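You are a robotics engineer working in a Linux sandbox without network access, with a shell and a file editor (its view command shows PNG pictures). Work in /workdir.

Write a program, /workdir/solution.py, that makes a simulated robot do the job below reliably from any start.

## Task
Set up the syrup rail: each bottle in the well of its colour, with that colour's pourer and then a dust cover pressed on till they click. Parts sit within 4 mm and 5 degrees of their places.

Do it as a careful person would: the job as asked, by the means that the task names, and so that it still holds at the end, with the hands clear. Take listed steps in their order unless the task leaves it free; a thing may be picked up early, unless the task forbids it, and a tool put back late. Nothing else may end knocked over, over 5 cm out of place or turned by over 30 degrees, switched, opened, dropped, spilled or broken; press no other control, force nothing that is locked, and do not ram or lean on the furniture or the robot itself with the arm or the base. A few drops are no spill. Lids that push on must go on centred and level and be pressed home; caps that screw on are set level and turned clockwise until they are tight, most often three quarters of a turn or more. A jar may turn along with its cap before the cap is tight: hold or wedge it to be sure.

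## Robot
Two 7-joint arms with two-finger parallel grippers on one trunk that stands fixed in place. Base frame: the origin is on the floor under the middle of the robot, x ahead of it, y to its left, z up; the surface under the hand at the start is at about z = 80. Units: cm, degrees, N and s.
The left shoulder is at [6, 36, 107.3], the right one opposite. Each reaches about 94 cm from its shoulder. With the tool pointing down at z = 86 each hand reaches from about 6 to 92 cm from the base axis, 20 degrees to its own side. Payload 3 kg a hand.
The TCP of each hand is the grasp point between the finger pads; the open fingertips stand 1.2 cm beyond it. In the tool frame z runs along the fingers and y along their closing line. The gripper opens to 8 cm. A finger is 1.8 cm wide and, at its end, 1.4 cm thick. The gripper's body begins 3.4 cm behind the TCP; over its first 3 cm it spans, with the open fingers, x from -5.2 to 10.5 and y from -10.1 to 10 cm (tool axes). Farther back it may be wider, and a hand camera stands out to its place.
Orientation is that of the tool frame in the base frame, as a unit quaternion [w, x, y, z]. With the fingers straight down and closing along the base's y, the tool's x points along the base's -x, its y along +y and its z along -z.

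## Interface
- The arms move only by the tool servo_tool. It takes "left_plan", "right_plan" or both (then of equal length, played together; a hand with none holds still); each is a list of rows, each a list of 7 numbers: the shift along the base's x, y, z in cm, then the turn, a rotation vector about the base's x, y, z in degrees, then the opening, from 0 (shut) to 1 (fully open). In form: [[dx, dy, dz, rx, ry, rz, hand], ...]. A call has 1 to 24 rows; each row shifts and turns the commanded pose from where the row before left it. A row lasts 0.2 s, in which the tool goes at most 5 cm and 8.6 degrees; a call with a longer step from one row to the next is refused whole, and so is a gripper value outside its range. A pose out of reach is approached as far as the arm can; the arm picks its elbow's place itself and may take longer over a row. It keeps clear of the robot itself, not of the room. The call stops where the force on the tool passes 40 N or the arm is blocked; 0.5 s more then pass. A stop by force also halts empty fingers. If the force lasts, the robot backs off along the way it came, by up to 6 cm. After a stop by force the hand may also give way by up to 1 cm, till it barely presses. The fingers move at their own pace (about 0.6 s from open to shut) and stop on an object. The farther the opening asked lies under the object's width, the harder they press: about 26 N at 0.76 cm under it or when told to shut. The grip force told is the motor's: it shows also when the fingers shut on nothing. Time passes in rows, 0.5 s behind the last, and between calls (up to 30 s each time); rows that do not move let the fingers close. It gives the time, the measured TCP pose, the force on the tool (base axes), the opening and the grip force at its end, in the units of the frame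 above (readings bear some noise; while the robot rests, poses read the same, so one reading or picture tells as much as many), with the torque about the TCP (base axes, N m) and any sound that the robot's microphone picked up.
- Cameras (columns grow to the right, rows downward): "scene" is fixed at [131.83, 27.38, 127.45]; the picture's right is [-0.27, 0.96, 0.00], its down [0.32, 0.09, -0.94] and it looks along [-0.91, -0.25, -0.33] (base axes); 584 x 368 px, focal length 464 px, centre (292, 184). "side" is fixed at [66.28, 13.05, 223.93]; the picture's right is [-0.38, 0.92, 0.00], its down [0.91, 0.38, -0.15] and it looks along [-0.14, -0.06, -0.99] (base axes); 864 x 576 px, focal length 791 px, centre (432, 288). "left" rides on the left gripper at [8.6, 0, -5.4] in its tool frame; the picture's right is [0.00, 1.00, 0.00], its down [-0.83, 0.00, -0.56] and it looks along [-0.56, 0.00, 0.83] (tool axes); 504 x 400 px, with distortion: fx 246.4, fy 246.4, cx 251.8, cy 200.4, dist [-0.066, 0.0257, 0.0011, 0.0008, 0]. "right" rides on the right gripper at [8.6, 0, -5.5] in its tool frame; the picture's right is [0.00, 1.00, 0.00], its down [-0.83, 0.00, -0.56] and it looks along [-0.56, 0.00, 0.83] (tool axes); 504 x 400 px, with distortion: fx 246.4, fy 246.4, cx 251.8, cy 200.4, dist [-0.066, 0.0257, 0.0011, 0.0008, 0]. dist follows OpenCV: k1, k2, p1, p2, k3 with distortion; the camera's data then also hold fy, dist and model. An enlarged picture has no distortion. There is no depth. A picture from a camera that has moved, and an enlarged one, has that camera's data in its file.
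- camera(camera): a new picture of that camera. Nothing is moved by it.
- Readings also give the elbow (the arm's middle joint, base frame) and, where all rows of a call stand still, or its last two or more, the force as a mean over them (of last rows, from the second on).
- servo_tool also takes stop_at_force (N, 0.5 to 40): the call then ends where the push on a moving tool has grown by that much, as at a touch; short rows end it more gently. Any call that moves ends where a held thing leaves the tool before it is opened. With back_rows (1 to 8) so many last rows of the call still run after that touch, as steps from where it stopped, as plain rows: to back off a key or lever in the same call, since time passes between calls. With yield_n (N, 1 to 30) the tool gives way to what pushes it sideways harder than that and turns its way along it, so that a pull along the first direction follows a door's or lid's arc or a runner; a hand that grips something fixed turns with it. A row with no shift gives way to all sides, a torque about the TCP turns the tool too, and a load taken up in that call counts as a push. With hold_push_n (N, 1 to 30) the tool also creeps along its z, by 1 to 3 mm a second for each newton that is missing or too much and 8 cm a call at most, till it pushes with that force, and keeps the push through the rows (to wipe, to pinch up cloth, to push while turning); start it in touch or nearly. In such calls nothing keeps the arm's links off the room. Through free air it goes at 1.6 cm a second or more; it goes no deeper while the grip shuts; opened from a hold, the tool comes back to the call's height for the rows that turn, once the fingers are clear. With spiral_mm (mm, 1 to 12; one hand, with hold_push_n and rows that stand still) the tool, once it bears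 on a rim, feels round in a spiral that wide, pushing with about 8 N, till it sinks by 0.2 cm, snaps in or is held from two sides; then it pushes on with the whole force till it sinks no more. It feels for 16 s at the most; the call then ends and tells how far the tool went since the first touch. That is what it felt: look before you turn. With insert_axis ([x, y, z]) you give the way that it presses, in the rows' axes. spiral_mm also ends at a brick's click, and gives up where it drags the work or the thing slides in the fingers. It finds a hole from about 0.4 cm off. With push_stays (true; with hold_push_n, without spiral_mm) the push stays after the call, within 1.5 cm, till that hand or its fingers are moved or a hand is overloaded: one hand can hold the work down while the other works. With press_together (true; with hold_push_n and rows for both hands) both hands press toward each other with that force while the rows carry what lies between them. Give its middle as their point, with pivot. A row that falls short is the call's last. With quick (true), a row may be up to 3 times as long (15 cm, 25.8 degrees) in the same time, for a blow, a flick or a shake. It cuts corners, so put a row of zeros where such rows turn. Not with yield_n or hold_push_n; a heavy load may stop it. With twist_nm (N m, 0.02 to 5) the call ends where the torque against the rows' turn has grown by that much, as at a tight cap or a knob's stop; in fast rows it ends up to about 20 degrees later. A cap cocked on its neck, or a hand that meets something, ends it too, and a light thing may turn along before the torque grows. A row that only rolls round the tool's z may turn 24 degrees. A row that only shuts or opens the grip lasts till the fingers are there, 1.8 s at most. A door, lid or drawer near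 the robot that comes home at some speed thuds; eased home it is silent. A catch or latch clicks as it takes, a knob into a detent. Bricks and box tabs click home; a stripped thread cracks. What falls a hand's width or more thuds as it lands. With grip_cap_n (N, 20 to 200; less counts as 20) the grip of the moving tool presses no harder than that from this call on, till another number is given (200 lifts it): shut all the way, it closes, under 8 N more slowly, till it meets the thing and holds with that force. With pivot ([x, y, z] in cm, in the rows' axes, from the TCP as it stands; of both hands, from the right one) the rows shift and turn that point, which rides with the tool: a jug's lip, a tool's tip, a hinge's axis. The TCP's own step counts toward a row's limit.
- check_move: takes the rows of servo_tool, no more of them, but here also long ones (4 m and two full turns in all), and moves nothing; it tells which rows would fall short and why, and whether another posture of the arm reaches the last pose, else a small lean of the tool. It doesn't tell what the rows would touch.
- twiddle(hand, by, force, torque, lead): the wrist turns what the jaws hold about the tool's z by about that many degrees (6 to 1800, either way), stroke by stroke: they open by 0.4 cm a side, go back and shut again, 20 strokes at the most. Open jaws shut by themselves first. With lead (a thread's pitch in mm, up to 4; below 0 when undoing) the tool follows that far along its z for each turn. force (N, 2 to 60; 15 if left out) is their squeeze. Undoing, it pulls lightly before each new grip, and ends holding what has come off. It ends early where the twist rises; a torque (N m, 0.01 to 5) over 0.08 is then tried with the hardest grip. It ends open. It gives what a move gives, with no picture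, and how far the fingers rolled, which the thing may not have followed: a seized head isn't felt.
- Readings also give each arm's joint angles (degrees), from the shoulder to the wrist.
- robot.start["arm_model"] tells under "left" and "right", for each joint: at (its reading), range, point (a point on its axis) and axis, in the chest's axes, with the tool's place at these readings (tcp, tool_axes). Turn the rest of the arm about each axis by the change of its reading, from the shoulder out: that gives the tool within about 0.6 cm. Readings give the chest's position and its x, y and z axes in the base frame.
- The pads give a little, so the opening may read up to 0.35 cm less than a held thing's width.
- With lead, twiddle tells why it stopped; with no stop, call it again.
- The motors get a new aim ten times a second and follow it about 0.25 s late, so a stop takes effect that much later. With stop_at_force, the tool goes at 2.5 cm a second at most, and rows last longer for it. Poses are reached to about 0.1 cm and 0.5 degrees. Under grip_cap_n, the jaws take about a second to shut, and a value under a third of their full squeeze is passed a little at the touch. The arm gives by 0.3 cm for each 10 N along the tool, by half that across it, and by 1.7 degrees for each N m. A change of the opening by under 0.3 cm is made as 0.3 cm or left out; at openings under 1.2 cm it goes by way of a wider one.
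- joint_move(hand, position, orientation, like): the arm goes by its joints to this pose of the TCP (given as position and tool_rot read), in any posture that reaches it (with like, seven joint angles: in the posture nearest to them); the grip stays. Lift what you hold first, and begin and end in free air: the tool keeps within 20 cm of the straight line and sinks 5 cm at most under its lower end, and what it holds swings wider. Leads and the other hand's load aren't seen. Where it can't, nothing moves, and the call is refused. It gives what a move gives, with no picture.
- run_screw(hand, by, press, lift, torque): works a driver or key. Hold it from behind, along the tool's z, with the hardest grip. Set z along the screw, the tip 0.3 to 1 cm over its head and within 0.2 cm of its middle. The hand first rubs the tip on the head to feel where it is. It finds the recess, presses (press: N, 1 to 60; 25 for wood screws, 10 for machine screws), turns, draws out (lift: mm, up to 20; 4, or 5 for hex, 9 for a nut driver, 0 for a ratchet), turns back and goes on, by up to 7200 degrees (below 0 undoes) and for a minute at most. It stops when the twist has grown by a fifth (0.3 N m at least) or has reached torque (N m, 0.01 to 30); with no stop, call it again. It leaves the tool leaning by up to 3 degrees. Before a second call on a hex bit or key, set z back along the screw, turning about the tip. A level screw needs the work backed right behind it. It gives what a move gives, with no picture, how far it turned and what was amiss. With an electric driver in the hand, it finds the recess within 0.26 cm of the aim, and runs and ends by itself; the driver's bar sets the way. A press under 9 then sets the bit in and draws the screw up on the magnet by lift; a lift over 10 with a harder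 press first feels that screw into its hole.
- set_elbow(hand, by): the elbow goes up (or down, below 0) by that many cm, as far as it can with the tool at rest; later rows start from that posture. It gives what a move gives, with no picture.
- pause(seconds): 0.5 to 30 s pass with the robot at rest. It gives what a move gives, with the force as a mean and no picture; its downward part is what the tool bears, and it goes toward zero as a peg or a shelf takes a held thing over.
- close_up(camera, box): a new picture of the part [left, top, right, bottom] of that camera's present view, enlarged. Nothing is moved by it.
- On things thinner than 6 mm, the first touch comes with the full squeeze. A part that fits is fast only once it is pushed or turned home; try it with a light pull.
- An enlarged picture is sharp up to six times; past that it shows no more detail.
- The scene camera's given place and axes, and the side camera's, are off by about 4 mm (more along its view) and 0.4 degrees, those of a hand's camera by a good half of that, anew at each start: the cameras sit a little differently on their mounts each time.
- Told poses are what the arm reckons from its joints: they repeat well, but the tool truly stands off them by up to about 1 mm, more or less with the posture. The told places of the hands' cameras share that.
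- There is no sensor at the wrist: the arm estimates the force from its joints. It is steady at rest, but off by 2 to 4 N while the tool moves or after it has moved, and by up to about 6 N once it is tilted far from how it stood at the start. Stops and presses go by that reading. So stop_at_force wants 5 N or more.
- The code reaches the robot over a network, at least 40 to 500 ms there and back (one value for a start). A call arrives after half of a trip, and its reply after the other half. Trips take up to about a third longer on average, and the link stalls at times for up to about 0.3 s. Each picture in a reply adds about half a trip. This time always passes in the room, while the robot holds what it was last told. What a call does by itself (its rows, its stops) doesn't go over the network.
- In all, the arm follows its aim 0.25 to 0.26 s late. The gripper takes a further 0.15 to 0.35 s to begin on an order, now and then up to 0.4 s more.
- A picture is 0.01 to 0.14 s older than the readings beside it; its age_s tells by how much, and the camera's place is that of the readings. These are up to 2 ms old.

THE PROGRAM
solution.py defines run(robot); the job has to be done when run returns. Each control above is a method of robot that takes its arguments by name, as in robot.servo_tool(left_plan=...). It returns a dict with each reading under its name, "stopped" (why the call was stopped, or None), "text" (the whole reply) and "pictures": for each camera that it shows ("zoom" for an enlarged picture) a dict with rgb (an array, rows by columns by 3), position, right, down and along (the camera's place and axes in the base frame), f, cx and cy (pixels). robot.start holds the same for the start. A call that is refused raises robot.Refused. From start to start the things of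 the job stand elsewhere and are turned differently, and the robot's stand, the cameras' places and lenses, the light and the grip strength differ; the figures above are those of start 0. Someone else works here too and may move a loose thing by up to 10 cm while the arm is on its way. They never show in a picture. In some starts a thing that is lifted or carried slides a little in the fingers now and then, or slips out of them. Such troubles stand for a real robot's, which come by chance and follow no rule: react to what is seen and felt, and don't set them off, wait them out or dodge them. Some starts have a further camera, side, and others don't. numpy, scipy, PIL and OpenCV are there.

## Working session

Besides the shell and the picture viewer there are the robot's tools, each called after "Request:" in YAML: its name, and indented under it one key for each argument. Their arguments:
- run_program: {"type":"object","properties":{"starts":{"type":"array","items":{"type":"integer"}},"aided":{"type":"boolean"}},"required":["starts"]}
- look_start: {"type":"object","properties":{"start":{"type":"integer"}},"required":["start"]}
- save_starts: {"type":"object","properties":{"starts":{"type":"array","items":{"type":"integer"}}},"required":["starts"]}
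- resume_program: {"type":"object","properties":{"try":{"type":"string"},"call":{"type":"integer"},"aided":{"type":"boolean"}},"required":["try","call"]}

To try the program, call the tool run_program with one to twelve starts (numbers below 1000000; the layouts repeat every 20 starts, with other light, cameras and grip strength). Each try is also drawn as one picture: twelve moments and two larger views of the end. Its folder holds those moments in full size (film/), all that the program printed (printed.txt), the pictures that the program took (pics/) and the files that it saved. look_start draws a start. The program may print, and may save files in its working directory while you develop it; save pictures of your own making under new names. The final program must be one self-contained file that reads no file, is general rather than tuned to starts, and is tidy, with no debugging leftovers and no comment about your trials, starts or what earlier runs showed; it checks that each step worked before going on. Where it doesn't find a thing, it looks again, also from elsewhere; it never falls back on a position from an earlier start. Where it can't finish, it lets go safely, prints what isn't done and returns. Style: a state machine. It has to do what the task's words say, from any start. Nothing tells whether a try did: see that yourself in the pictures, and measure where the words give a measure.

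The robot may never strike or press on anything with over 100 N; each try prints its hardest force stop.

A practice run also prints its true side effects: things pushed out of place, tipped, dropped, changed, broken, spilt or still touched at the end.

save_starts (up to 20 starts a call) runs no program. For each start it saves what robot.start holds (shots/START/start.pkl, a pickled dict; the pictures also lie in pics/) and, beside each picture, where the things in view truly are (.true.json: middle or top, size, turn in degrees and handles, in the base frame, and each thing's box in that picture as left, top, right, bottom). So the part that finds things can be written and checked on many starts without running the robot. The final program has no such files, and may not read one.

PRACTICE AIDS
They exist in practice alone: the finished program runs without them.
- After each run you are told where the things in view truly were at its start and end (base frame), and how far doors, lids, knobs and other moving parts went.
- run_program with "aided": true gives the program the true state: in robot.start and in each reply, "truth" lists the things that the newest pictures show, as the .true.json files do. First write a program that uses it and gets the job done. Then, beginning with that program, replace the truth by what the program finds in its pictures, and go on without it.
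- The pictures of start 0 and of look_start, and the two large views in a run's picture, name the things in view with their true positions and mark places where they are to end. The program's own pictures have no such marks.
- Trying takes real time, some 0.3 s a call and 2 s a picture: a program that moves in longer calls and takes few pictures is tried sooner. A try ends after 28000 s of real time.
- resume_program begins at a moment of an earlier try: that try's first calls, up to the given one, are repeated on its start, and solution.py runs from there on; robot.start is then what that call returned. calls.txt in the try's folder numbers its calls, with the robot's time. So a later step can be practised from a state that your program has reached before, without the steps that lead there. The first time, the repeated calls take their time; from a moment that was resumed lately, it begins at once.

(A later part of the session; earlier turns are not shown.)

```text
truly, at the end (base frame, cm): syrup rail middle [59.3, 9.0, 82.3], turned -87.0 degrees; grenadine syrup bottle middle [58.7, 21.1, 89.5], turned -90.0 degrees; honey syrup bottle middle [59.0, 12.9, 89.5], turned -122.0 degrees; mint syrup bottle middle [59.4, 5.0, 89.5], turned -110.0 degrees; violet syrup bottle middle [59.8, -3.0, 89.5], turned -114.0 degrees; red pourer middle [58.7, 21.1, 100.1], turned -48.0 degrees; clear dust cover middle [58.7, 21.1, 100.8], turned -49.0 degrees; yellow pourer middle [59.0, 12.9, 100.1], turned -52.0 degrees; clear dust cover middle [59.0, 12.9, 100.8], turned -52.0 degrees; green pourer middle [59.4, 5.0, 100.1], turned -57.0 degrees; clear dust cover middle [59.4, 5.0, 100.8], turned -57.0 degrees; purple pourer middle [59.8, -3.0, 100.1], turned -62.0 degrees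; clear dust cover middle [59.8, -3.0, 100.8], turned -63.0 degrees; bottle cap middle [71.5, 46.4, 91.6], turned -80.0 degrees; syrup bottle board middle [56.9, 37.7, 80.4], turned -89.0 degrees; small shaker cap middle [92.5, -16.3, 93.4], turned -112.0 degrees
75, -2.97, 101.38] F [-1.8, -0.1, 1.8] gap 0.83 row 16 (right hand): the force on the tool changed by as mu  
down 230.8 [59.81, -3.01, 101.19] F [-0.4, 1.2, 2.3] gap 0.83 row 9 (right hand): the force on the tool changed by as muc snap 
     before cover ([59.0, -20.9, 84.9], -96.0, 0, 80.9)
grip 243.0 [58.89, -20.89, 87.87] F [-0.7, -0.4, 2.6] gap 3.42   
over 250.8 [58.49, 20.56, 111.92] F [-1.4, -0.5, 0.8] gap 3.42   
     over cover ([58.6, 20.6, 109.0], -49.0, 0, 104.9)
      pourer ([58.7, 21.1, 100.1], -48.0, 0, 96.1)
above 254.9 [58.59, 21.08, 107.28] F [-1.9, -0.2, 2.9] gap 3.42   
down 259.7 [58.59, 21.03, 103.8] F [-1.0, -0.9, 1.7] gap 3.42 row 20 (right hand): the force on the tool changed by as mu  
down 262.2 [58.59, 21.09, 103.64] F [-1.0, -4.1, 30.7] gap 3.42  snap 
     before cover ([58.4, -26.9, 84.9], -96.0, 0, 80.9)
grip 277.4 [58.18, -26.82, 87.9] F [-1.7, -0.9, 1.6] gap 3.39   
over 285.1 [59.07, 12.82, 111.94] F [-0.8, -0.9, 0.6] gap 3.39   
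     over cover ([59.3, 12.9, 109.0], -52.0, 0, 105.0)
      pourer ([59.1, 12.9, 100.1], -52.0, 0, 96.1)
above 289.0 [58.89, 12.81, 107.29] F [-1.5, 0.7, 2.8] gap 3.39   
down 293.7 [58.87, 12.83, 103.7] F [-1.3, -0.1, -0.2] gap 3.39 row 20 (right hand): the force on the tool changed by as mu snap 
     before cover ([57.7, -32.8, 84.9], -96.0, 0, 80.9)
grip 307.8 [57.52, -32.79, 87.79] F [-1.4, -0.4, 2.3] gap 3.42   
over 315.4 [59.41, 5.12, 111.92] F [-1.6, -1.1, 0.3] gap 3.39   
     over cover ([59.6, 5.2, 109.1], -57.0, 0, 105.0)
      pourer ([59.4, 5.1, 100.1], -57.0, 0, 96.1)
above 319.4 [59.25, 4.93, 107.28] F [-1.1, 0.2, 1.2] gap 3.39   
down 323.9 [59.22, 5.0, 103.73] F [-2.2, 0.8, 3.2] gap 3.39 row 19 (right hand): the force on the tool changed by as mu  
down 326.8 [59.35, 4.98, 103.59] F [-2.1, -0.8, 1.2] gap 3.39 row 9 (right hand): the force on the tool changed by as muc snap 
     before cover ([57.0, -38.8, 84.9], -96.0, 0, 80.9)
grip 340.5 [56.82, -38.71, 87.86] F [-0.8, 1.6, 2.4] gap 3.39   
over 348.7 [59.77, -2.74, 111.96] F [-0.5, -2.4, 1.4] gap 3.39   
     over cover ([60.0, -2.7, 109.1], -62.0, 0, 105.0)
      pourer ([59.8, -3.0, 100.1], -62.0, 0, 96.1)
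above 352.8 [59.6, -3.09, 107.25] F [-1.3, 0.6, 2.6] gap 3.39   
down 357.4 [59.58, -3.05, 103.75] F [-2.0, -1.2, 2.5] gap 3.39 row 20 (right hand): the force on the tool changed by as mu  
down 360.1 [59.66, -3.11, 103.58] F [-2.3, -0.2, 1.3] gap 3.39 row 9 (right hand): the force on the tool changed by as muc snap

start 13: the program ran to its end; ended at 341 s after 180 calls; force stops 0; side effects: none; picture: runs/008_start13/film.png
truly, at the start (base frame, cm): syrup rail middle [69.1, 6.9, 82.3], turned -109.0 degrees; grenadine syrup bottle middle [59.7, 32.8, 89.6], turned -80.0 degrees; honey syrup bottle middle [50.3, 41.4, 89.6], turned -100.0 degrees; mint syrup bottle middle [59.3, 41.8, 89.6], turned -83.0 degrees; violet syrup bottle middle [50.7, 32.4, 89.6], turned -92.0 degrees; red pourer middle [54.4, -31.8, 85.3], turned -89.0 degrees; clear dust cover middle [62.8, -19.7, 84.9], turned -89.0 degrees; yellow pourer middle [54.3, -19.8, 85.3], turned -89.0 degrees; clear dust cover middle [62.8, -25.7, 84.9], turned -89.0 degrees; green pourer middle [54.5, -37.8, 85.3], turned -89.0 degrees; clear dust cover middle [62.9, -31.7, 84.9], turned -89.0 degrees; purple pourer middle [54.3, -25.8, 85.3], turned -89.0 degrees; clear dust cover middle [63.0, -37.7, 84.9], turned -89.0 degrees; pourer board middle [58.9, -28.8, 81.7], turned -89.0 degrees; shot glass middle [73.0, -38.0, 83.0], turned -90.0 degrees; syrup bottle board middle [55.0, 37.1, 80.4], turned -88.0 degrees
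truly, at the end (base frame, cm): syrup rail middle [69.1, 6.9, 82.3], turned -109.0 degrees; grenadine syrup bottle middle [72.8, 18.4, 89.5], turned -83.0 degrees; honey syrup bottle middle [70.2, 10.7, 89.5], turned -119.0 degrees; mint syrup bottle middle [67.7, 3.2, 89.5], turned -107.0 degrees; violet syrup bottle middle [65.1, -4.4, 89.5], turned -110.0 degrees; red pourer middle [72.8, 18.4, 100.1], turned -55.0 degrees; clear dust cover middle [72.8, 18.4, 100.8], turned -55.0 degrees; yellow pourer middle [70.2, 10.7, 100.1], turned -58.0 degrees; clear dust cover middle [70.2, 10.7, 100.8], turned -58.0 degrees; green pourer middle [67.7, 3.2, 100.1], turned -62.0 degrees; clear dust cover middle [67.7, 3.2, 100.8], turned -61.0 degrees; purple pourer middle [65.1, -4.4, 100.1], turned -65.0 degrees; clear dust cover middle [65.1, -4.4, 100.8], turned -64.0 degrees; ice cube middle [92.3, -1.0, 91.7], turned -94.0 degrees; ice cube middle [92.0, 1.1, 91.7], turned -91.0 degrees; small shaker cap middle [92.5, -16.4, 93.4], turned -112.0 degrees
purple pourer ([65.5, -4.1, 104.9], -65.0, 0, 100.9)
      bottle ([65.3, -4.4, 89.5], -110.0, 0, 80.8)
above 218.5 [65.05, -4.45, 104.06] F [0.0, -0.7, -0.3] gap 0.81   
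down 222.2 [65.02, -4.38, 101.43] F [-1.4, -1.8, 0.1] gap 0.81 row 15 (right hand): the force on the tool changed by as mu  
down 224.2 [65.06, -4.39, 101.31] F [-1.2, -2.7, 0.4] gap 0.81 row 8 (right hand): the force on the tool changed by as muc snap 
     before cover ([62.7, -19.8, 84.9], -89.0, 0, 80.9)
grip 235.4 [62.47, -19.84, 87.82] F [-0.8, -0.4, 0.2] gap 3.38   
over 244.0 [72.8, 17.8, 111.93] F [-1.6, -1.2, -1.8] gap 3.38   
     over cover ([73.1, 17.9, 109.1], -55.0, 1, 105.0)
      pourer ([72.8, 18.3, 100.1], -55.0, 0, 96.1)
above 247.6 [72.45, 18.2, 107.23] F [-0.8, -1.0, 0.3] gap 3.38   
down 252.3 [72.55, 18.2, 103.64] F [-0.5, -1.4, 0.0] gap 3.38 row 21 (right hand): the force on the tool changed by as mu snap 
     before cover ([62.8, -25.8, 84.9], -89.0, 0, 80.9)
grip 265.0 [62.68, -25.83, 87.89] F [-1.6, -0.2, 1.0] gap 3.4   
over 272.1 [70.28, 10.52, 111.83] F [-2.1, -2.9, -1.8] gap 3.4   
     over cover ([70.4, 10.5, 108.9], -58.0, 1, 104.8)
      pourer ([70.3, 10.6, 100.1], -58.0, 0, 96.1)
above 275.6 [70.19, 10.62, 107.4] F [-1.4, -1.5, -0.1] gap 3.4   
down 280.3 [70.22, 10.62, 103.71] F [-1.1, -2.2, -1.8] gap 3.4 row 21 (right hand): the force on the tool changed by as mu snap 
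     before cover ([62.9, -31.8, 84.9], -89.0, 0, 80.9)
grip 293.0 [62.69, -31.87, 87.83] F [-0.6, 0.3, 0.5] gap 3.38   
over 299.9 [67.67, 3.11, 111.92] F [-0.8, -2.1, -0.3] gap 3.38   
     over cover ([67.9, 3.2, 109.1], -61.0, 2, 104.9)
      pourer ([67.9, 3.2, 100.1], -61.0, 0, 96.1)
above 303.4 [67.73, 3.08, 107.33] F [-1.5, -0.4, 0.9] gap 3.38   
down 308.0 [67.71, 3.12, 103.62] F [-1.9, -0.5, -0.2] gap 3.38 row 20 (right hand): the force on the tool changed by as mu snap 
     before cover ([63.0, -37.8, 84.9], -89.0, 0, 80.9)
grip 321.3 [62.89, -37.82, 87.82] F [0.0, -0.1, 1.1] gap 3.39   
over 328.2 [65.22, -4.2, 111.87] F [-1.0, -2.6, -0.5] gap 3.39   
     over cover ([65.4, -4.2, 109.0], -64.0, 1, 104.9)
      pourer ([65.3, -4.4, 100.1], -65.0, 0, 96.1)
above 331.7 [65.09, -4.42, 107.28] F [-0.4, -1.5, 0.4] gap 3.39   
down 336.3 [65.13, -4.45, 103.75] F [-3.1, -0.5, 1.3] gap 3.39 row 20 (right hand): the force on the tool changed by as mu  
down 338.7 [65.07, -4.39, 103.61] F [-1.9, -1.1, 1.1] gap 3.39 row 9 (right hand): the force on the tool changed by as muc snap

start 17: the program ran to its end; ended at 362 s after 176 calls; force stops 0; side effects: none; picture: runs/008_start17/film.png
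truly, at the start (base frame, cm): syrup rail middle [67.2, 9.5, 82.3], turned -112.0 degrees; grenadine syrup bottle middle [58.9, 34.7, 89.6], turned -81.0 degrees; honey syrup bottle middle [49.7, 43.6, 89.6], turned -101.0 degrees; mint syrup bottle middle [58.7, 43.7, 89.6], turned -84.0 degrees; violet syrup bottle middle [49.9, 34.6, 89.6], turned -93.0 degrees; red pourer middle [54.4, -28.9, 85.3], turned -89.0 degrees; clear dust cover middle [62.6, -16.7, 84.9], turned -89.0 degrees; yellow pourer middle [54.1, -16.9, 85.3], turned -89.0 degrees; clear dust cover middle [62.8, -22.7, 84.9], turned -89.0 degrees; green pourer middle [54.6, -34.9, 85.3], turned -89.0 degrees; clear dust cover middle [62.9, -28.7, 84.9], turned -89.0 degrees; purple pourer middle [54.3, -22.9, 85.3], turned -89.0 degrees; clear dust cover middle [63.1, -34.7, 84.9], turned -89.0 degrees; pourer board middle [58.8, -25.8, 81.7], turned -89.0 degrees; shot glass middle [73.0, -38.0, 83.0], turned -90.0 degrees; syrup bottle board middle [54.3, 39.2, 80.4], turned -89.0 degrees
truly, at the end (base frame, cm): syrup rail middle [67.2, 9.5, 82.3], turned -112.0 degrees; grenadine syrup bottle middle [71.5, 20.6, 89.5], turned -84.0 degrees; honey syrup bottle middle [68.7, 13.2, 89.5], turned -119.0 degrees; mint syrup bottle middle [65.7, 5.8, 89.5], turned -101.0 degrees; violet syrup bottle middle [62.8, -1.6, 89.5], turned -114.0 degrees; red pourer middle [71.5, 20.6, 100.1], turned -53.0 degrees; clear dust cover middle [71.5, 20.6, 100.8], turned -53.0 degrees; yellow pourer middle [54.0, -16.9, 85.3], turned -89.0 degrees; clear dust cover middle [58.7, -17.7, 82.6], turned -164.0 degrees; green pourer middle [65.7, 5.8, 100.1], turned -58.0 degrees; clear dust cover middle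 [65.7, 5.8, 100.8], turned -58.0 degrees; purple pourer middle [62.8, -1.6, 100.1], turned -62.0 degrees; clear dust cover middle [62.8, -1.6, 100.8], turned -61.0 degrees; bottle cap middle [71.5, 46.4, 91.6], turned -80.0 degrees; ice cube middle [92.3, -1.0, 91.7], turned -94.0 degrees; syrup bottle board middle [54.3, 39.2, 80.4], turned -89.0 degrees
ged by as mu snap 
     before purple pourer ([54.3, -22.9, 85.3], -89.0, 0, 81.3)
[13.1, 14.3, -6.3, 136.7, -110.1, 1.8, -64.2]
grip 229.4 [54.14, -22.92, 86.47] F [-1.5, 2.3, -0.4] gap 0.82   
lift 231.4 [54.18, -22.93, 90.48] F [-0.9, 0.7, -2.0] gap 0.82   
over 236.1 [62.71, -1.39, 106.22] F [-3.5, -2.1, -1.1] gap 0.82   
[36.0, 9.3, -4.7, 119.3, -2.6, 21.2, -174.4]
     over purple pourer ([62.8, -1.3, 105.0], -62.0, 0, 101.0)
      bottle ([62.7, -1.6, 89.5], -114.0, 0, 80.8)
above 238.2 [62.59, -1.73, 104.08] F [-2.1, 1.5, -0.7] gap 0.82   
down 242.3 [62.62, -1.68, 101.41] F [-2.6, 0.7, 0.6] gap 0.82 row 16 (right hand): the force on the tool changed by as mu  
down 244.8 [62.67, -1.65, 101.28] F [-5.4, -2.2, 27.9] gap 0.82  snap 
     before cover ([62.6, -16.7, 84.9], -89.0, 0, 80.9)
grip 258.3 [62.36, -16.75, 87.88] F [-1.0, 0.4, 1.4] gap 3.38   
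over 266.9 [71.49, 20.21, 112.0] F [-1.6, 0.8, -2.0] gap 3.38   
     over cover ([71.7, 20.4, 109.1], -53.0, 1, 105.0)
      pourer ([71.5, 20.6, 100.1], -53.0, 0, 96.1)
above 272.1 [71.31, 20.52, 107.31] F [-1.9, -0.6, 0.0] gap 3.38   
down 277.2 [71.39, 20.48, 103.67] F [-0.8, -0.1, -0.3] gap 3.38 row 21 (right hand): the force on the tool changed by as mu snap 
     before cover ([62.8, -22.7, 84.9], -89.0, 0, 80.9)
grip 292.4 [62.69, -22.63, 87.9] F [-2.2, 0.5, 0.8] gap 3.42   
None 296.1 [62.72, -22.73, 104.66] F [-2.1, -0.3, -1.3] gap 0.0 row 5 (right hand): the held thing left the tool; the comma  
     LOST cover ([71.5, 20.6, 100.8], -53.0, 0, 96.7)
     before cover ([62.9, -28.7, 84.9], -89.0, 0, 80.9)
grip 307.9 [62.78, -28.71, 87.82] F [-2.4, 1.6, 0.5] gap 3.4   
over 315.7 [65.54, 5.86, 111.86] F [-2.5, -0.1, -0.2] gap 3.4   
     over cover ([65.7, 5.9, 109.0], -58.0, 0, 105.0)
      pourer ([65.7, 5.8, 100.1], -58.0, 0, 96.1)
above 320.1 [65.6, 5.77, 107.19] F [-2.3, -0.2, 0.9] gap 3.4   
down 325.1 [65.54, 5.74, 103.61] F [-1.9, 1.2, -2.2] gap 3.4 row 20 (right hand): the force on the tool changed by as mu snap 
     before cover ([63.1, -34.7, 84.9], -89.0, 0, 80.9)
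grip 340.9 [62.93, -34.77, 87.8] F [-2.3, 1.3, 0.9] gap 3.4   
over 348.6 [62.67, -1.38, 111.92] F [-2.0, 0.0, 0.3] gap 3.4   
     over cover ([62.8, -1.3, 109.1], -61.0, 0, 105.0)
      pourer ([62.8, -1.7, 100.1], -62.0, 0, 96.1)
above 353.1 [62.63, -1.75, 107.16] F [0.0, 0.5, 0.0] gap 3.4   
down 357.8 [62.69, -1.83, 103.61] F [-2.7, -0.4, -0.5] gap 3.4 row 19 (right hand): the force on the tool changed by as mu snap
```

```bash
cd /workdir
grep -E "MOVED|LOST|left the tool|thud|reach" runs/008_start*/printed.txt | cut -c1-200; echo; grep -hE "over (violet|grenadine|honey|mint|.* pourer|cover)" runs/008_start{4,17}/printed.txt | cut -c1-100; grep -B4 -A2 "LOST yellow" runs/008_start17/printed.txt
```

```text
runs/008_start17/printed.txt:None 107.3 [58.09, 43.71, 100.37] F [-0.1, 1.3, 1.0] gap 0.0 row 1 (left hand): the held thing left the tool; the comman  
runs/008_start17/printed.txt:     LOST mint ([58.7, 43.8, 89.6], -82.0, 0, 80.9)
runs/008_start17/printed.txt:lift 186.7 [53.93, -16.9, 90.49] F [-3.8, 0.4, -0.4] gap 0.0 row 6 (right hand): the held thing left the tool; the comma  
runs/008_start17/printed.txt:     LOST yellow pourer ([54.0, -16.9, 85.3], -89.0, 0, 81.3)
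runs/008_start17/printed.txt:None 296.1 [62.72, -22.73, 104.66] F [-2.1, -0.3, -1.3] gap 0.0 row 5 (right hand): the held thing left the tool; the comma  
runs/008_start17/printed.txt:     LOST cover ([71.5, 20.6, 100.8], -53.0, 0, 96.7)
runs/008_start4/printed.txt:None 334.5 [59.82, -35.7, 102.48] F [-1.2, 2.1, -0.4] gap 0.0 row 4 (right hand): the held thing left the tool; the comma  
runs/008_start4/printed.txt:     LOST cover ([69.4, 2.2, 100.8], -62.0, 0, 96.7)

     over violet ([69.3, -5.6, 94.2], -116.0, 0, 85.5)
     over grenadine ([69.7, 17.7, 94.3], -87.0, 1, 85.5)
     over honey ([69.6, 10.1, 94.2], -124.0, 0, 85.4)
     over mint ([69.4, 2.3, 94.2], -111.0, 0, 85.4)
     over red pourer ([69.6, 17.8, 105.0], -54.0, 0, 101.0)
     over yellow pourer ([69.5, 10.0, 105.1], -59.0, 0, 101.1)
     over green pourer ([69.4, 2.3, 105.0], -63.0, 0, 101.0)
     over purple pourer ([69.3, -5.5, 104.9], -67.0, 0, 101.0)
     over cover ([69.6, 17.9, 109.0], -55.0, 0, 105.0)
     over cover ([69.6, 10.0, 109.0], -58.0, 0, 104.9)
     over cover ([69.5, 2.2, 109.0], -63.0, 0, 105.0)
     over violet ([62.8, -1.4, 94.3], -114.0, 0, 85.5)
     over grenadine ([71.5, 20.2, 94.3], -83.0, 0, 85.6)
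     over honey ([68.7, 13.1, 94.2], -119.0, 1, 85.4)
     over mint ([65.7, 5.8, 94.3], -102.0, 0, 85.5)
     over red pourer ([71.6, 20.3, 105.0], -53.0, 0, 101.0)
     over green pourer ([65.8, 5.8, 105.0], -58.0, 1, 101.0)
     over purple pourer ([62.8, -1.3, 105.0], -62.0, 0, 101.0)
     over cover ([71.7, 20.4, 109.1], -53.0, 1, 105.0)
     over cover ([65.7, 5.9, 109.0], -58.0, 0, 105.0)
     over cover ([62.8, -1.3, 109.1], -61.0, 0, 105.0)
     before yellow pourer ([54.1, -16.9, 85.3], -89.0, 0, 81.3)
[12.9, 14.9, 2.1, 136.6, -98.2, 7.6, -69.9]
grip 184.6 [53.95, -16.88, 86.53] F [-3.1, -0.4, 0.8] gap 0.82   
lift 186.7 [53.93, -16.9, 90.49] F [-3.8, 0.4, -0.4] gap 0.0 row 6 (right hand): the held thing left the tool; the comma  
     LOST yellow pourer ([54.0, -16.9, 85.3], -89.0, 0, 81.3)
     before green pourer ([54.6, -34.9, 85.3], -89.0, 0, 81.3)
[45.3, 23.3, -55.1, 149.6, -54.8, -25.4, -125.5]
```

```bash
cd /workdir && cat lib.py && cat e5.py && cat tools.py && ls runs
```

```text
import numpy as np, cv2, pickle, json
from scipy.spatial.transform import Rotation as Rot
DOWN = Rot.from_quat([0,1,0,0])
def rot_of(q): return Rot.from_quat([q[1],q[2],q[3],q[0]])
def yawed(y, pitch=0): return Rot.from_euler('z',y,degrees=True)*Rot.from_euler('y',pitch,degrees=True)*DOWN
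def project(p,X):
    d=np.asarray(X,float)-p['position']
    z=d@np.asarray(p['along']); x=d@np.asarray(p['right'])/z; y=d@np.asarray(p['down'])/z
    if 'dist' in p and p['dist'] is not None:
        k1,k2,p1,p2,k3=p['dist']; r=x*x+y*y; g=1+k1*r+k2*r*r+k3*r**3
        x,y=x*g+2*p1*x*y+p2*(r+2*x*x), y*g+p1*(r+2*y*y)+2*p2*x*y
    return np.stack([p['cx']+p['f']*x,p['cy']+p.get('fy',p['f'])*y],-1)
class R:
    def __init__(s,robot):
        s.r=robot; s.last=robot.start; s.n=0
        s.open={h:min(1,robot.start[h+'_finger_gap']/8) for h in('left','right')}
    def pos(s,h): return np.array(s.last[h+'_position'],float)
    def rot(s,h): return rot_of(s.last[h+'_tool_rot'])
    def rows(s,h,p,r=None,o=None,step=4.,turn=8.,n=None):
        d=np.asarray(p,float)-s.pos(h)
        w=np.zeros(3) if r is None else (r*s.rot(h).inv()).as_rotvec(degrees=True)
        if o is not None: s.open[h]=o
        n=n or int(max(1,np.ceil(np.linalg.norm(d)/step),np.ceil(np.linalg.norm(w)/turn)))
        return [[*map(float,d/n),*map(float,w/n),float(s.open[h])]]*n
    def go(s,h,p,r=None,o=None,step=4.,turn=8.,n=None,hold=0,**kw):
        rows=s.rows(h,p,r,o,step,turn,n)+[[0,0,0,0,0,0,float(s.open[h])]]*hold
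        for i in range(0,len(rows),24):
            s.last=s.r.servo_tool(**{h+'_plan':rows[i:i+24]},**kw)
            if s.last['stopped']: break
        return s.last
    def zoom(s,cam,X,rad,name=None,p=None):
        p=p or s.r.camera(camera=cam)['pictures'][cam]
        c=project(p,X); r=rad*p['f']/((np.asarray(X)-p['position'])@p['along'])
        H,W=p['rgb'].shape[:2]
        box=[int(max(0,c[0]-r)),int(max(0,c[1]-r)),int(min(W,c[0]+r)),int(min(H,c[1]+r))]
        z=s.r.close_up(camera=cam,box=box)['pictures']['zoom']
        pass
        if name: cv2.imwrite(name+'.png',z['rgb'][...,::-1]); pickle.dump(z,open(name+'.pkl','wb'))
        return z
def things(rep,name): return [t for t in rep['truth'] if name in t['name']]
def brief(tag,rep,h):
    extra={k:v for k,v in rep.items() if not k.startswith(('left_','right_','chest','left joints','right joints')) and k not in('text','truth','pictures','t')}
    print(tag,'t',rep['t'],rep[h+'_position'],'F',rep[h+'_ft_force'],'T',rep[h+'_wrist_torque'],'gap',rep[h+'_finger_gap'],rep[h+'_gripper_force'],extra)
SH={'left':np.array([6,36,107.3]),'right':np.array([6,-36,107.3])}
def att(psi,th): return Rot.from_euler('z',psi,degrees=True)*Rot.from_euler('y',-th,degrees=True)*Rot.from_euler('x',180,degrees=True)
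def tcp_for(axis_xy,zc,psi,th):
    return np.array([axis_xy[0],axis_xy[1],zc])-att(psi,th).apply([0,0,.28])
def az(h,p): d=np.array(p[:2])-SH[h][:2]; return np.degrees(np.arctan2(d[1],d[0]))
def near(rep,name,p):
    L=things(rep,name)
    return min(L,key=lambda t:np.linalg.norm(np.array(t['centre'][:2])-p[:2])) if L else None
def st_(t): return None if t is None else (t['centre'],t['yaw'],t['tilt'],t['foot_top_z'][0])
class Lost(Exception): pass
class R2(R):
    def go(s,h,*a,tag=None,**k):
        rep=R.go(s,h,*a,**k)
        sh=[v for k_,v in rep.items() if 'reach' in k_]
        if tag or sh or rep['stopped'] or 'heard' in rep: print(tag,rep['t'],rep[h+'_position'],'F',rep[h+'_ft_force'],'gap',rep[h+'_finger_gap'],(rep['stopped'] or '')[11:70],rep.get('heard',''),sh or '')
        if 'left the tool' in (rep['stopped'] or ''): raise Lost()
        return rep
def look(r,h,name,p,tag):
    rep=r.r.camera(camera=h); t=near(rep,name,p); print('    ',tag,name,st_(t)); return rep,t
def moved(p,t):
    q=np.array(t['centre'])
    if np.linalg.norm(q-p)>.4: print('MOVED',t['name'],p,q)
    return q
def run(robot):
    r=R2(robot); st=robot.start
    rail=things(st,'syrup rail')[0]; a=np.radians(rail['yaw']); ax=np.array([np.cos(a),np.sin(a),0]); nrm=np.array([-ax[1],ax[0],0])
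    W=[np.array(rail['centre'])+k*7.8*ax for k in(-1.5,-.5,.5,1.5)]
    for h,p,s in(('left',[52,25,114],-90),('right',[52,-30,114],90)):
        r.go(h,p,yawed(s)); r.go(h,p,att(0,0)); r.go(h,p,att(0,20)); print(r.last[h+'_joint angles'])
    h='left'; th=20
    for k,name,zc in((3,'violet',98.1),(0,'grenadine',96.7),(1,'honey',96.0),(2,'mint',98.1)):
      for attempt in range(2):
       try:
        B=np.array(things(st,name+' syrup')[0]['centre']); psi=az(h,B)-10
        r.go(h,tcp_for(B,107,psi,th),att(psi,th),.6,hold=1)
        rep,t=look(r,h,name,B,'before'); B=moved(B,t)
        if t['tilt']>10: break
        r.go(h,tcp_for(B,102,psi,th),step=2)
        r.go(h,tcp_for(B,zc,psi,th),step=1,hold=1,stop_at_force=10)
        r.go(h,r.pos(h),o=0,hold=2,tag='grip')
        r.go(h,r.pos(h)+[0,0,2],step=.7)
        pass
        E=W[k]-nrm*9
        if k==2: r.go(h,tcp_for(B+[-9,0,0],zc+2,psi,th),step=2)
        if k==0: r.go(h,tcp_for(B+[-9,-1,0],zc+2,psi,th),step=2)
        r.go(h,tcp_for([min(E[0],50),22],zc+2,psi,th),step=2)
        psi=az(h,W[k])
        r.go(h,tcp_for(E,zc+2,psi,th),att(psi,th),step=2)
        r.go(h,tcp_for(E,zc+4.7,psi,th),step=1)
        r.go(h,tcp_for(W[k],zc+4.7,psi,th),att(psi,th),step=2,hold=2,tag='over')
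        rep,t=look(r,h,name,W[k],'over'); print('      well',W[k].round(2))
        r.go(h,r.pos(h)-[0,0,5.5],step=.5,stop_at_force=8,tag='down')
        r.go(h,r.pos(h),o=.55,hold=2)
        r.go(h,r.pos(h)+[0,0,8])
        pass
        break
       except Lost:
        r.go(h,r.pos(h)+[0,0,8],o=.6)
        rep,t=look(r,h,name,W[k],'LOST')
    r.go(h,[45,50,115],att(10,20))
    h='right'
    for k,name,bn in((0,'red','grenadine'),(1,'yellow','honey'),(2,'green','mint'),(3,'purple','violet')):
      try:
        th=30
        t=things(st,name+' pourer')[0]; P=np.array(t['centre']); psi=t['yaw']+90
        r.go(h,[P[0]-2,P[1],108],att(psi,th),.35)
        r.go(h,tcp_for(P,94,psi,th),hold=1)
        rep,t=look(r,h,name+' pourer',P,'before'); P=moved(P,t)
        r.go(h,tcp_for(P,86.25,psi,th),step=1,hold=1,stop_at_force=10); print(r.last[h+'_joint angles'])
        r.go(h,r.pos(h),o=0,hold=2,tag='grip')
        r.go(h,r.pos(h)+[0,0,4],step=1,hold=2,tag='lift')
        pass
        r.go(h,[P[0],P[1],107],step=3)
        psi=az(h,W[k])*.9
        r.go(h,tcp_for(W[k],106,psi,th),att(psi,th),step=3,hold=1,tag='over'); print(r.last[h+'_joint angles'])
        rep,t=look(r,h,name+' pourer',W[k],'over'); b=near(rep,bn,W[k]); print('      bottle',st_(b))
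        d=np.array(b['centre'])-t['centre']; d[2]=b['foot_top_z'][1]+.5-t['foot_top_z'][0]
        if np.linalg.norm(d)>4: return
        r.go(h,r.pos(h)+d,step=1.5,hold=2,tag='above')
        z=r.pos(h)-[0,0,4.6]
        for f in (14,30):
            r.go(h,z,step=.25,stop_at_force=f,tag='down')
            if 'heard' in r.last: break
        r.go(h,r.pos(h),o=.4,hold=2)
        r.go(h,r.pos(h)+[0,0,8])
        pass
      except Lost:
        r.go(h,r.pos(h)+[0,0,8],o=.6)
        rep,t=look(r,h,name+' pourer',W[k],'LOST')
    covers=things(st,'cover')
    for k,name in enumerate(('red','yellow','green','purple')):
      try:
        th=35
        t=covers[k]; C=np.array(t['centre']); psi=t['yaw']+90
        r.go(h,[C[0]-2,C[1],112],att(psi,th),.6)
        r.go(h,tcp_for(C,95,psi,th),hold=1)
        rep,t=look(r,h,'cover',C,'before'); C=moved(C,t)
        r.go(h,tcp_for(C,87.6,psi,th),step=1,hold=1,stop_at_force=10)
        r.go(h,r.pos(h),o=0,hold=2,tag='grip')
        r.go(h,r.pos(h)+[0,0,4],step=1,hold=2)
        pass
        r.go(h,[C[0],C[1],112.5],step=3)
        psi=az(h,W[k])*.9
        r.go(h,tcp_for(W[k],111.7,psi,th),att(psi,th),step=3,hold=1,tag='over')
        rep,t=look(r,h,'cover',W[k],'over'); b=near(rep,name+' pourer',W[k]); print('      pourer',st_(b))
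        d=np.array(b['centre'])-t['centre']; d[2]=0
        if np.linalg.norm(d)>2: return
        r.go(h,r.pos(h)+d,step=1.5,hold=1)
        d=[0,0,100.3-t['foot_top_z'][0]]
        r.go(h,r.pos(h)+d,step=1,stop_at_force=8,tag='above')
        z=r.pos(h)-[0,0,5.6]
        for f in (14,30):
            r.go(h,z,step=.25,stop_at_force=f,tag='down')
            if 'heard' in r.last: break
        r.go(h,r.pos(h),o=.6,hold=2)
        r.go(h,r.pos(h)+[0,0,8])
        pass
      except Lost:
        r.go(h,r.pos(h)+[0,0,8],o=.6)
        rep,t=look(r,h,'cover',W[k],'LOST')
    r.zoom('scene',[*rail['centre'][:2],98],15,'z5')
import pickle,json,glob,numpy as np
def truth(s):
    out={}
    L=[]
    for f in sorted(glob.glob(f'shots/{s}/pics/*.true.json')):
        for t in json.load(open(f))['things']:
            key=(t['name'],tuple(t['centre']))
            if key not in out: out[key]=t
    return list(out.values())
def start(s): return pickle.load(open(f'shots/{s}/start.pkl','rb'))
import cv2
def montage(ims,cols,path,scale=1):
    h=max(i.shape[0] for i in ims); w=max(i.shape[1] for i in ims)
    rows=(len(ims)+cols-1)//cols
    M=np.zeros((rows*h,cols*w,3),np.uint8)
    for k,i in enumerate(ims):
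        M[k//cols*h:k//cols*h+i.shape[0],k%cols*w:k%cols*w+i.shape[1]]=i
    if scale!=1: M=cv2.resize(M,None,fx=scale,fy=scale,interpolation=cv2.INTER_AREA if scale<1 else cv2.INTER_CUBIC)
    cv2.imwrite(path,M[...,::-1])
from lib import project
def ray(p,uv):
    uv=np.atleast_2d(np.asarray(uv,float))
    x=(uv[:,0]-p['cx'])/p['f']; y=(uv[:,1]-p['cy'])/p.get('fy',p['f'])
    if p.get('dist') is not None:
        n=cv2.undistortPoints(np.stack([x,y],-1)[:,None],np.eye(3),np.array(p['dist'],float))[:,0]; x,y=n.T
    return x[:,None]*np.array(p['right'])+y[:,None]*np.array(p['down'])+np.array(p['along'])
def onz(p,uv,z):
    d=ray(p,uv); return np.array(p['position'])+d*((z-p['position'][2])/d[:,2])[:,None]
def ortho(p,c,z,half,res=0.02):
    g=np.arange(-half,half+1e-6,res)
    X=np.stack([c[0]+g[:,None]+0*g[None],c[1]+g[None]+0*g[:,None],np.full((len(g),len(g)),z)],-1)
    uv=project(p,X).astype(np.float32)
    return cv2.remap(p['rgb'],uv[...,0],uv[...,1],cv2.INTER_LINEAR)
def vert(p,c,half,z0,z1,res=0.02):
    d=np.array(c[:2])-p['position'][:2]; d/=np.linalg.norm(d); s=np.array([d[1],-d[0]])
    g=np.arange(-half,half+1e-6,res); zz=np.arange(z1,z0,-res)
    X=np.zeros((len(zz),len(g),3)); X[...,0]=c[0]+s[0]*g; X[...,1]=c[1]+s[1]*g; X[...,2]=zz[:,None]
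    uv=project(p,X).astype(np.float32)
    return cv2.remap(p['rgb'],uv[...,0],uv[...,1],cv2.INTER_LINEAR)
def grid(im,step):
    im=im.copy(); im[::step,::2]=(0,255,255); im[::2,::step]=(0,255,255); return im
002_start4
003_start11
004_start11
005_start12
006_start11
007_start11
008_start0
008_start1
008_start13
008_start17
008_start2
008_start3
008_start4
008_start5
008_start6
008_start7
```

```bash
cd /workdir && ls runs/008_start0 runs/008_start0/pics | head -80; cat runs/008_start0/pics/$(ls runs/008_start0/pics | grep json | head -5 | tail -1); ls shots/0 shots/0/pics; cat shots/0/pics/*scene.true.json | head -c 3000
```

```text
runs/008_start0:
calls.txt
film
film.png
pics
printed.txt
solution.py
z5.pkl
z5.png

runs/008_start0/pics:
000_left.json
000_left.png
000_right.json
000_right.png
000_scene.json
000_scene.png
000_side.json
000_side.png
010_left.json
010_left.png
022_left.json
022_left.png
029_left.json
029_left.png
041_left.json
041_left.png
048_left.json
048_left.png
060_left.json
060_left.png
066_left.json
066_left.png
079_left.json
079_left.png
088_right.json
088_right.png
096_right.json
096_right.png
105_right.json
105_right.png
113_right.json
113_right.png
122_right.json
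122_right.png
129_right.json
129_right.png
139_right.json
139_right.png
146_right.json
146_right.png
155_right.json
155_right.png
162_right.json
162_right.png
171_right.json
171_right.png
178_right.json
178_right.png
187_right.json
187_right.png
194_right.json
194_right.png
204_right.json
204_right.png
211_right.json
211_right.png
217_scene.json
217_scene.png
218_zoom.json
218_zoom.png
{"position": [56.42, 30.57, 115.3], "right": [-0.2564, -0.9666, 0.0005], "down": [-0.9371, 0.2487, 0.2451], "along": [-0.2371, 0.0624, -0.9695], "f": 246.4, "cx": 251.8, "cy": 200.4, "fy": 246.4, "dist": [-0.066, 0.0257, 0.0011, 0.0008, 0], "model": "radial", "age_s": 0.034}shots/0:
pics
start.pkl

shots/0/pics:
000_left.json
000_left.png
000_left.true.json
000_right.json
000_right.png
000_right.true.json
000_scene.json
000_scene.png
000_scene.true.json
000_side.json
000_side.png
000_side.true.json
{"time_s": 0.0, "things": [{"name": "syrup rail", "centre": [62.5, 4.8, 82.3], "size": [33.0, 9.6, 4.6], "yaw": -94.0, "tilt": 0, "foot_top_z": [80.0, 84.6], "box": [183, 256, 371, 330]}, {"name": "grenadine syrup bottle", "centre": [59.6, 32.9, 89.6], "size": [5.0, 5.0, 17.5], "yaw": -78.0, "tilt": 0, "foot_top_z": [80.9, 98.4], "box": [422, 211, 460, 311]}, {"name": "honey syrup bottle", "centre": [49.9, 41.1, 89.6], "size": [5.0, 5.0, 17.5], "yaw": -98.0, "tilt": 0, "foot_top_z": [80.9, 98.4], "box": [491, 196, 506, 211]}, {"name": "mint syrup bottle", "centre": [58.9, 41.8, 89.6], "size": [5.0, 5.0, 17.5], "yaw": -81.0, "tilt": 0, "foot_top_z": [80.9, 98.4], "box": [491, 216, 520, 316]}, {"name": "violet syrup bottle", "centre": [50.6, 32.2, 89.6], "size": [5.0, 5.0, 17.5], "yaw": -90.0, "tilt": 0, "foot_top_z": [80.9, 98.4], "box": [419, 192, 451, 284]}, {"name": "red pourer", "centre": [52.5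, -33.2, 85.3], "size": [2.7, 2.7, 7.9], "yaw": -76.0, "tilt": 0, "foot_top_z": [81.3, 89.2], "box": [118, 207, 131, 243]}, {"name": "clear dust cover", "centre": [57.8, -19.5, 84.9], "size": [3.4, 3.4, 8.1], "yaw": -76.0, "tilt": 0, "foot_top_z": [80.9, 89.0], "box": [157, 224, 178, 267]}, {"name": "yellow pourer", "centre": [49.6, -21.5, 85.3], "size": [2.7, 2.7, 7.9], "yaw": -76.0, "tilt": 0, "foot_top_z": [81.3, 89.2], "box": [173, 208, 186, 243]}, {"name": "clear dust cover", "centre": [59.3, -25.3, 84.9], "size": [3.4, 3.4, 8.1], "yaw": -76.0, "tilt": 0, "foot_top_z": [80.9, 89.0], "box": [127, 223, 149, 266]}, {"name": "green pourer", "centre": [53.9, -39.0, 85.3], "size": [2.7, 2.7, 7.9], "yaw": -76.0, "tilt": 0, "foot_top_z": [81.3, 89.2], "box": [91, 207, 104, 242]}, {"name": "clear dust cover", "centre": [60.7, -31.1, 84.9], "size": [3.4, 3.4, 8.1], "yaw": -76.0, "tilt": 0, "foot_top_z": [80.9, 89.0], "box": [97, 223, 120, 266]}, {"name": "purple pourer", "centre": [51.0, -27.3, 85.3], "size": [2.7, 2.7, 7.9], "yaw": -76.0, "tilt": 0, "foot_top_z": [81.3, 89.2], "box": [145, 208, 158, 243]}, {"name": "clear dust cover", "centre": [62.2, -36.9, 84.9], "size": [3.4, 3.4, 8.1], "yaw": -76.0, "tilt": 0, "foot_top_z": [80.9, 89.0], "box": [67, 223, 91, 265]}, {"name": "pourer board", "centre": [56.1, -29.2, 81.7], "size": [24.0, 16.0, 3.5], "yaw": -76.0, "tilt": 0, "foot_top_z": [80.0, 83.5], "box": [59, 228, 197, 277]}, {"name": "syrup bottle board", "centre": [54.7, 37.0, 80.4], "size": [19.0, 19.0, 0.9], "yaw": -86.0, "tilt": 0, "foot_top_z": [80.0, 80.9], "box": [405, 266, 532, 340]}, {"name": "shot glass", "centre": [73.0, -38.0, 83.0], "size": [5.0, 4.9, 6.0], "yaw": -90.0, "tilt": 0, "foot_top_z": [80.0, 86.0], "box": [17, 257, 49, 298]}]}
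```

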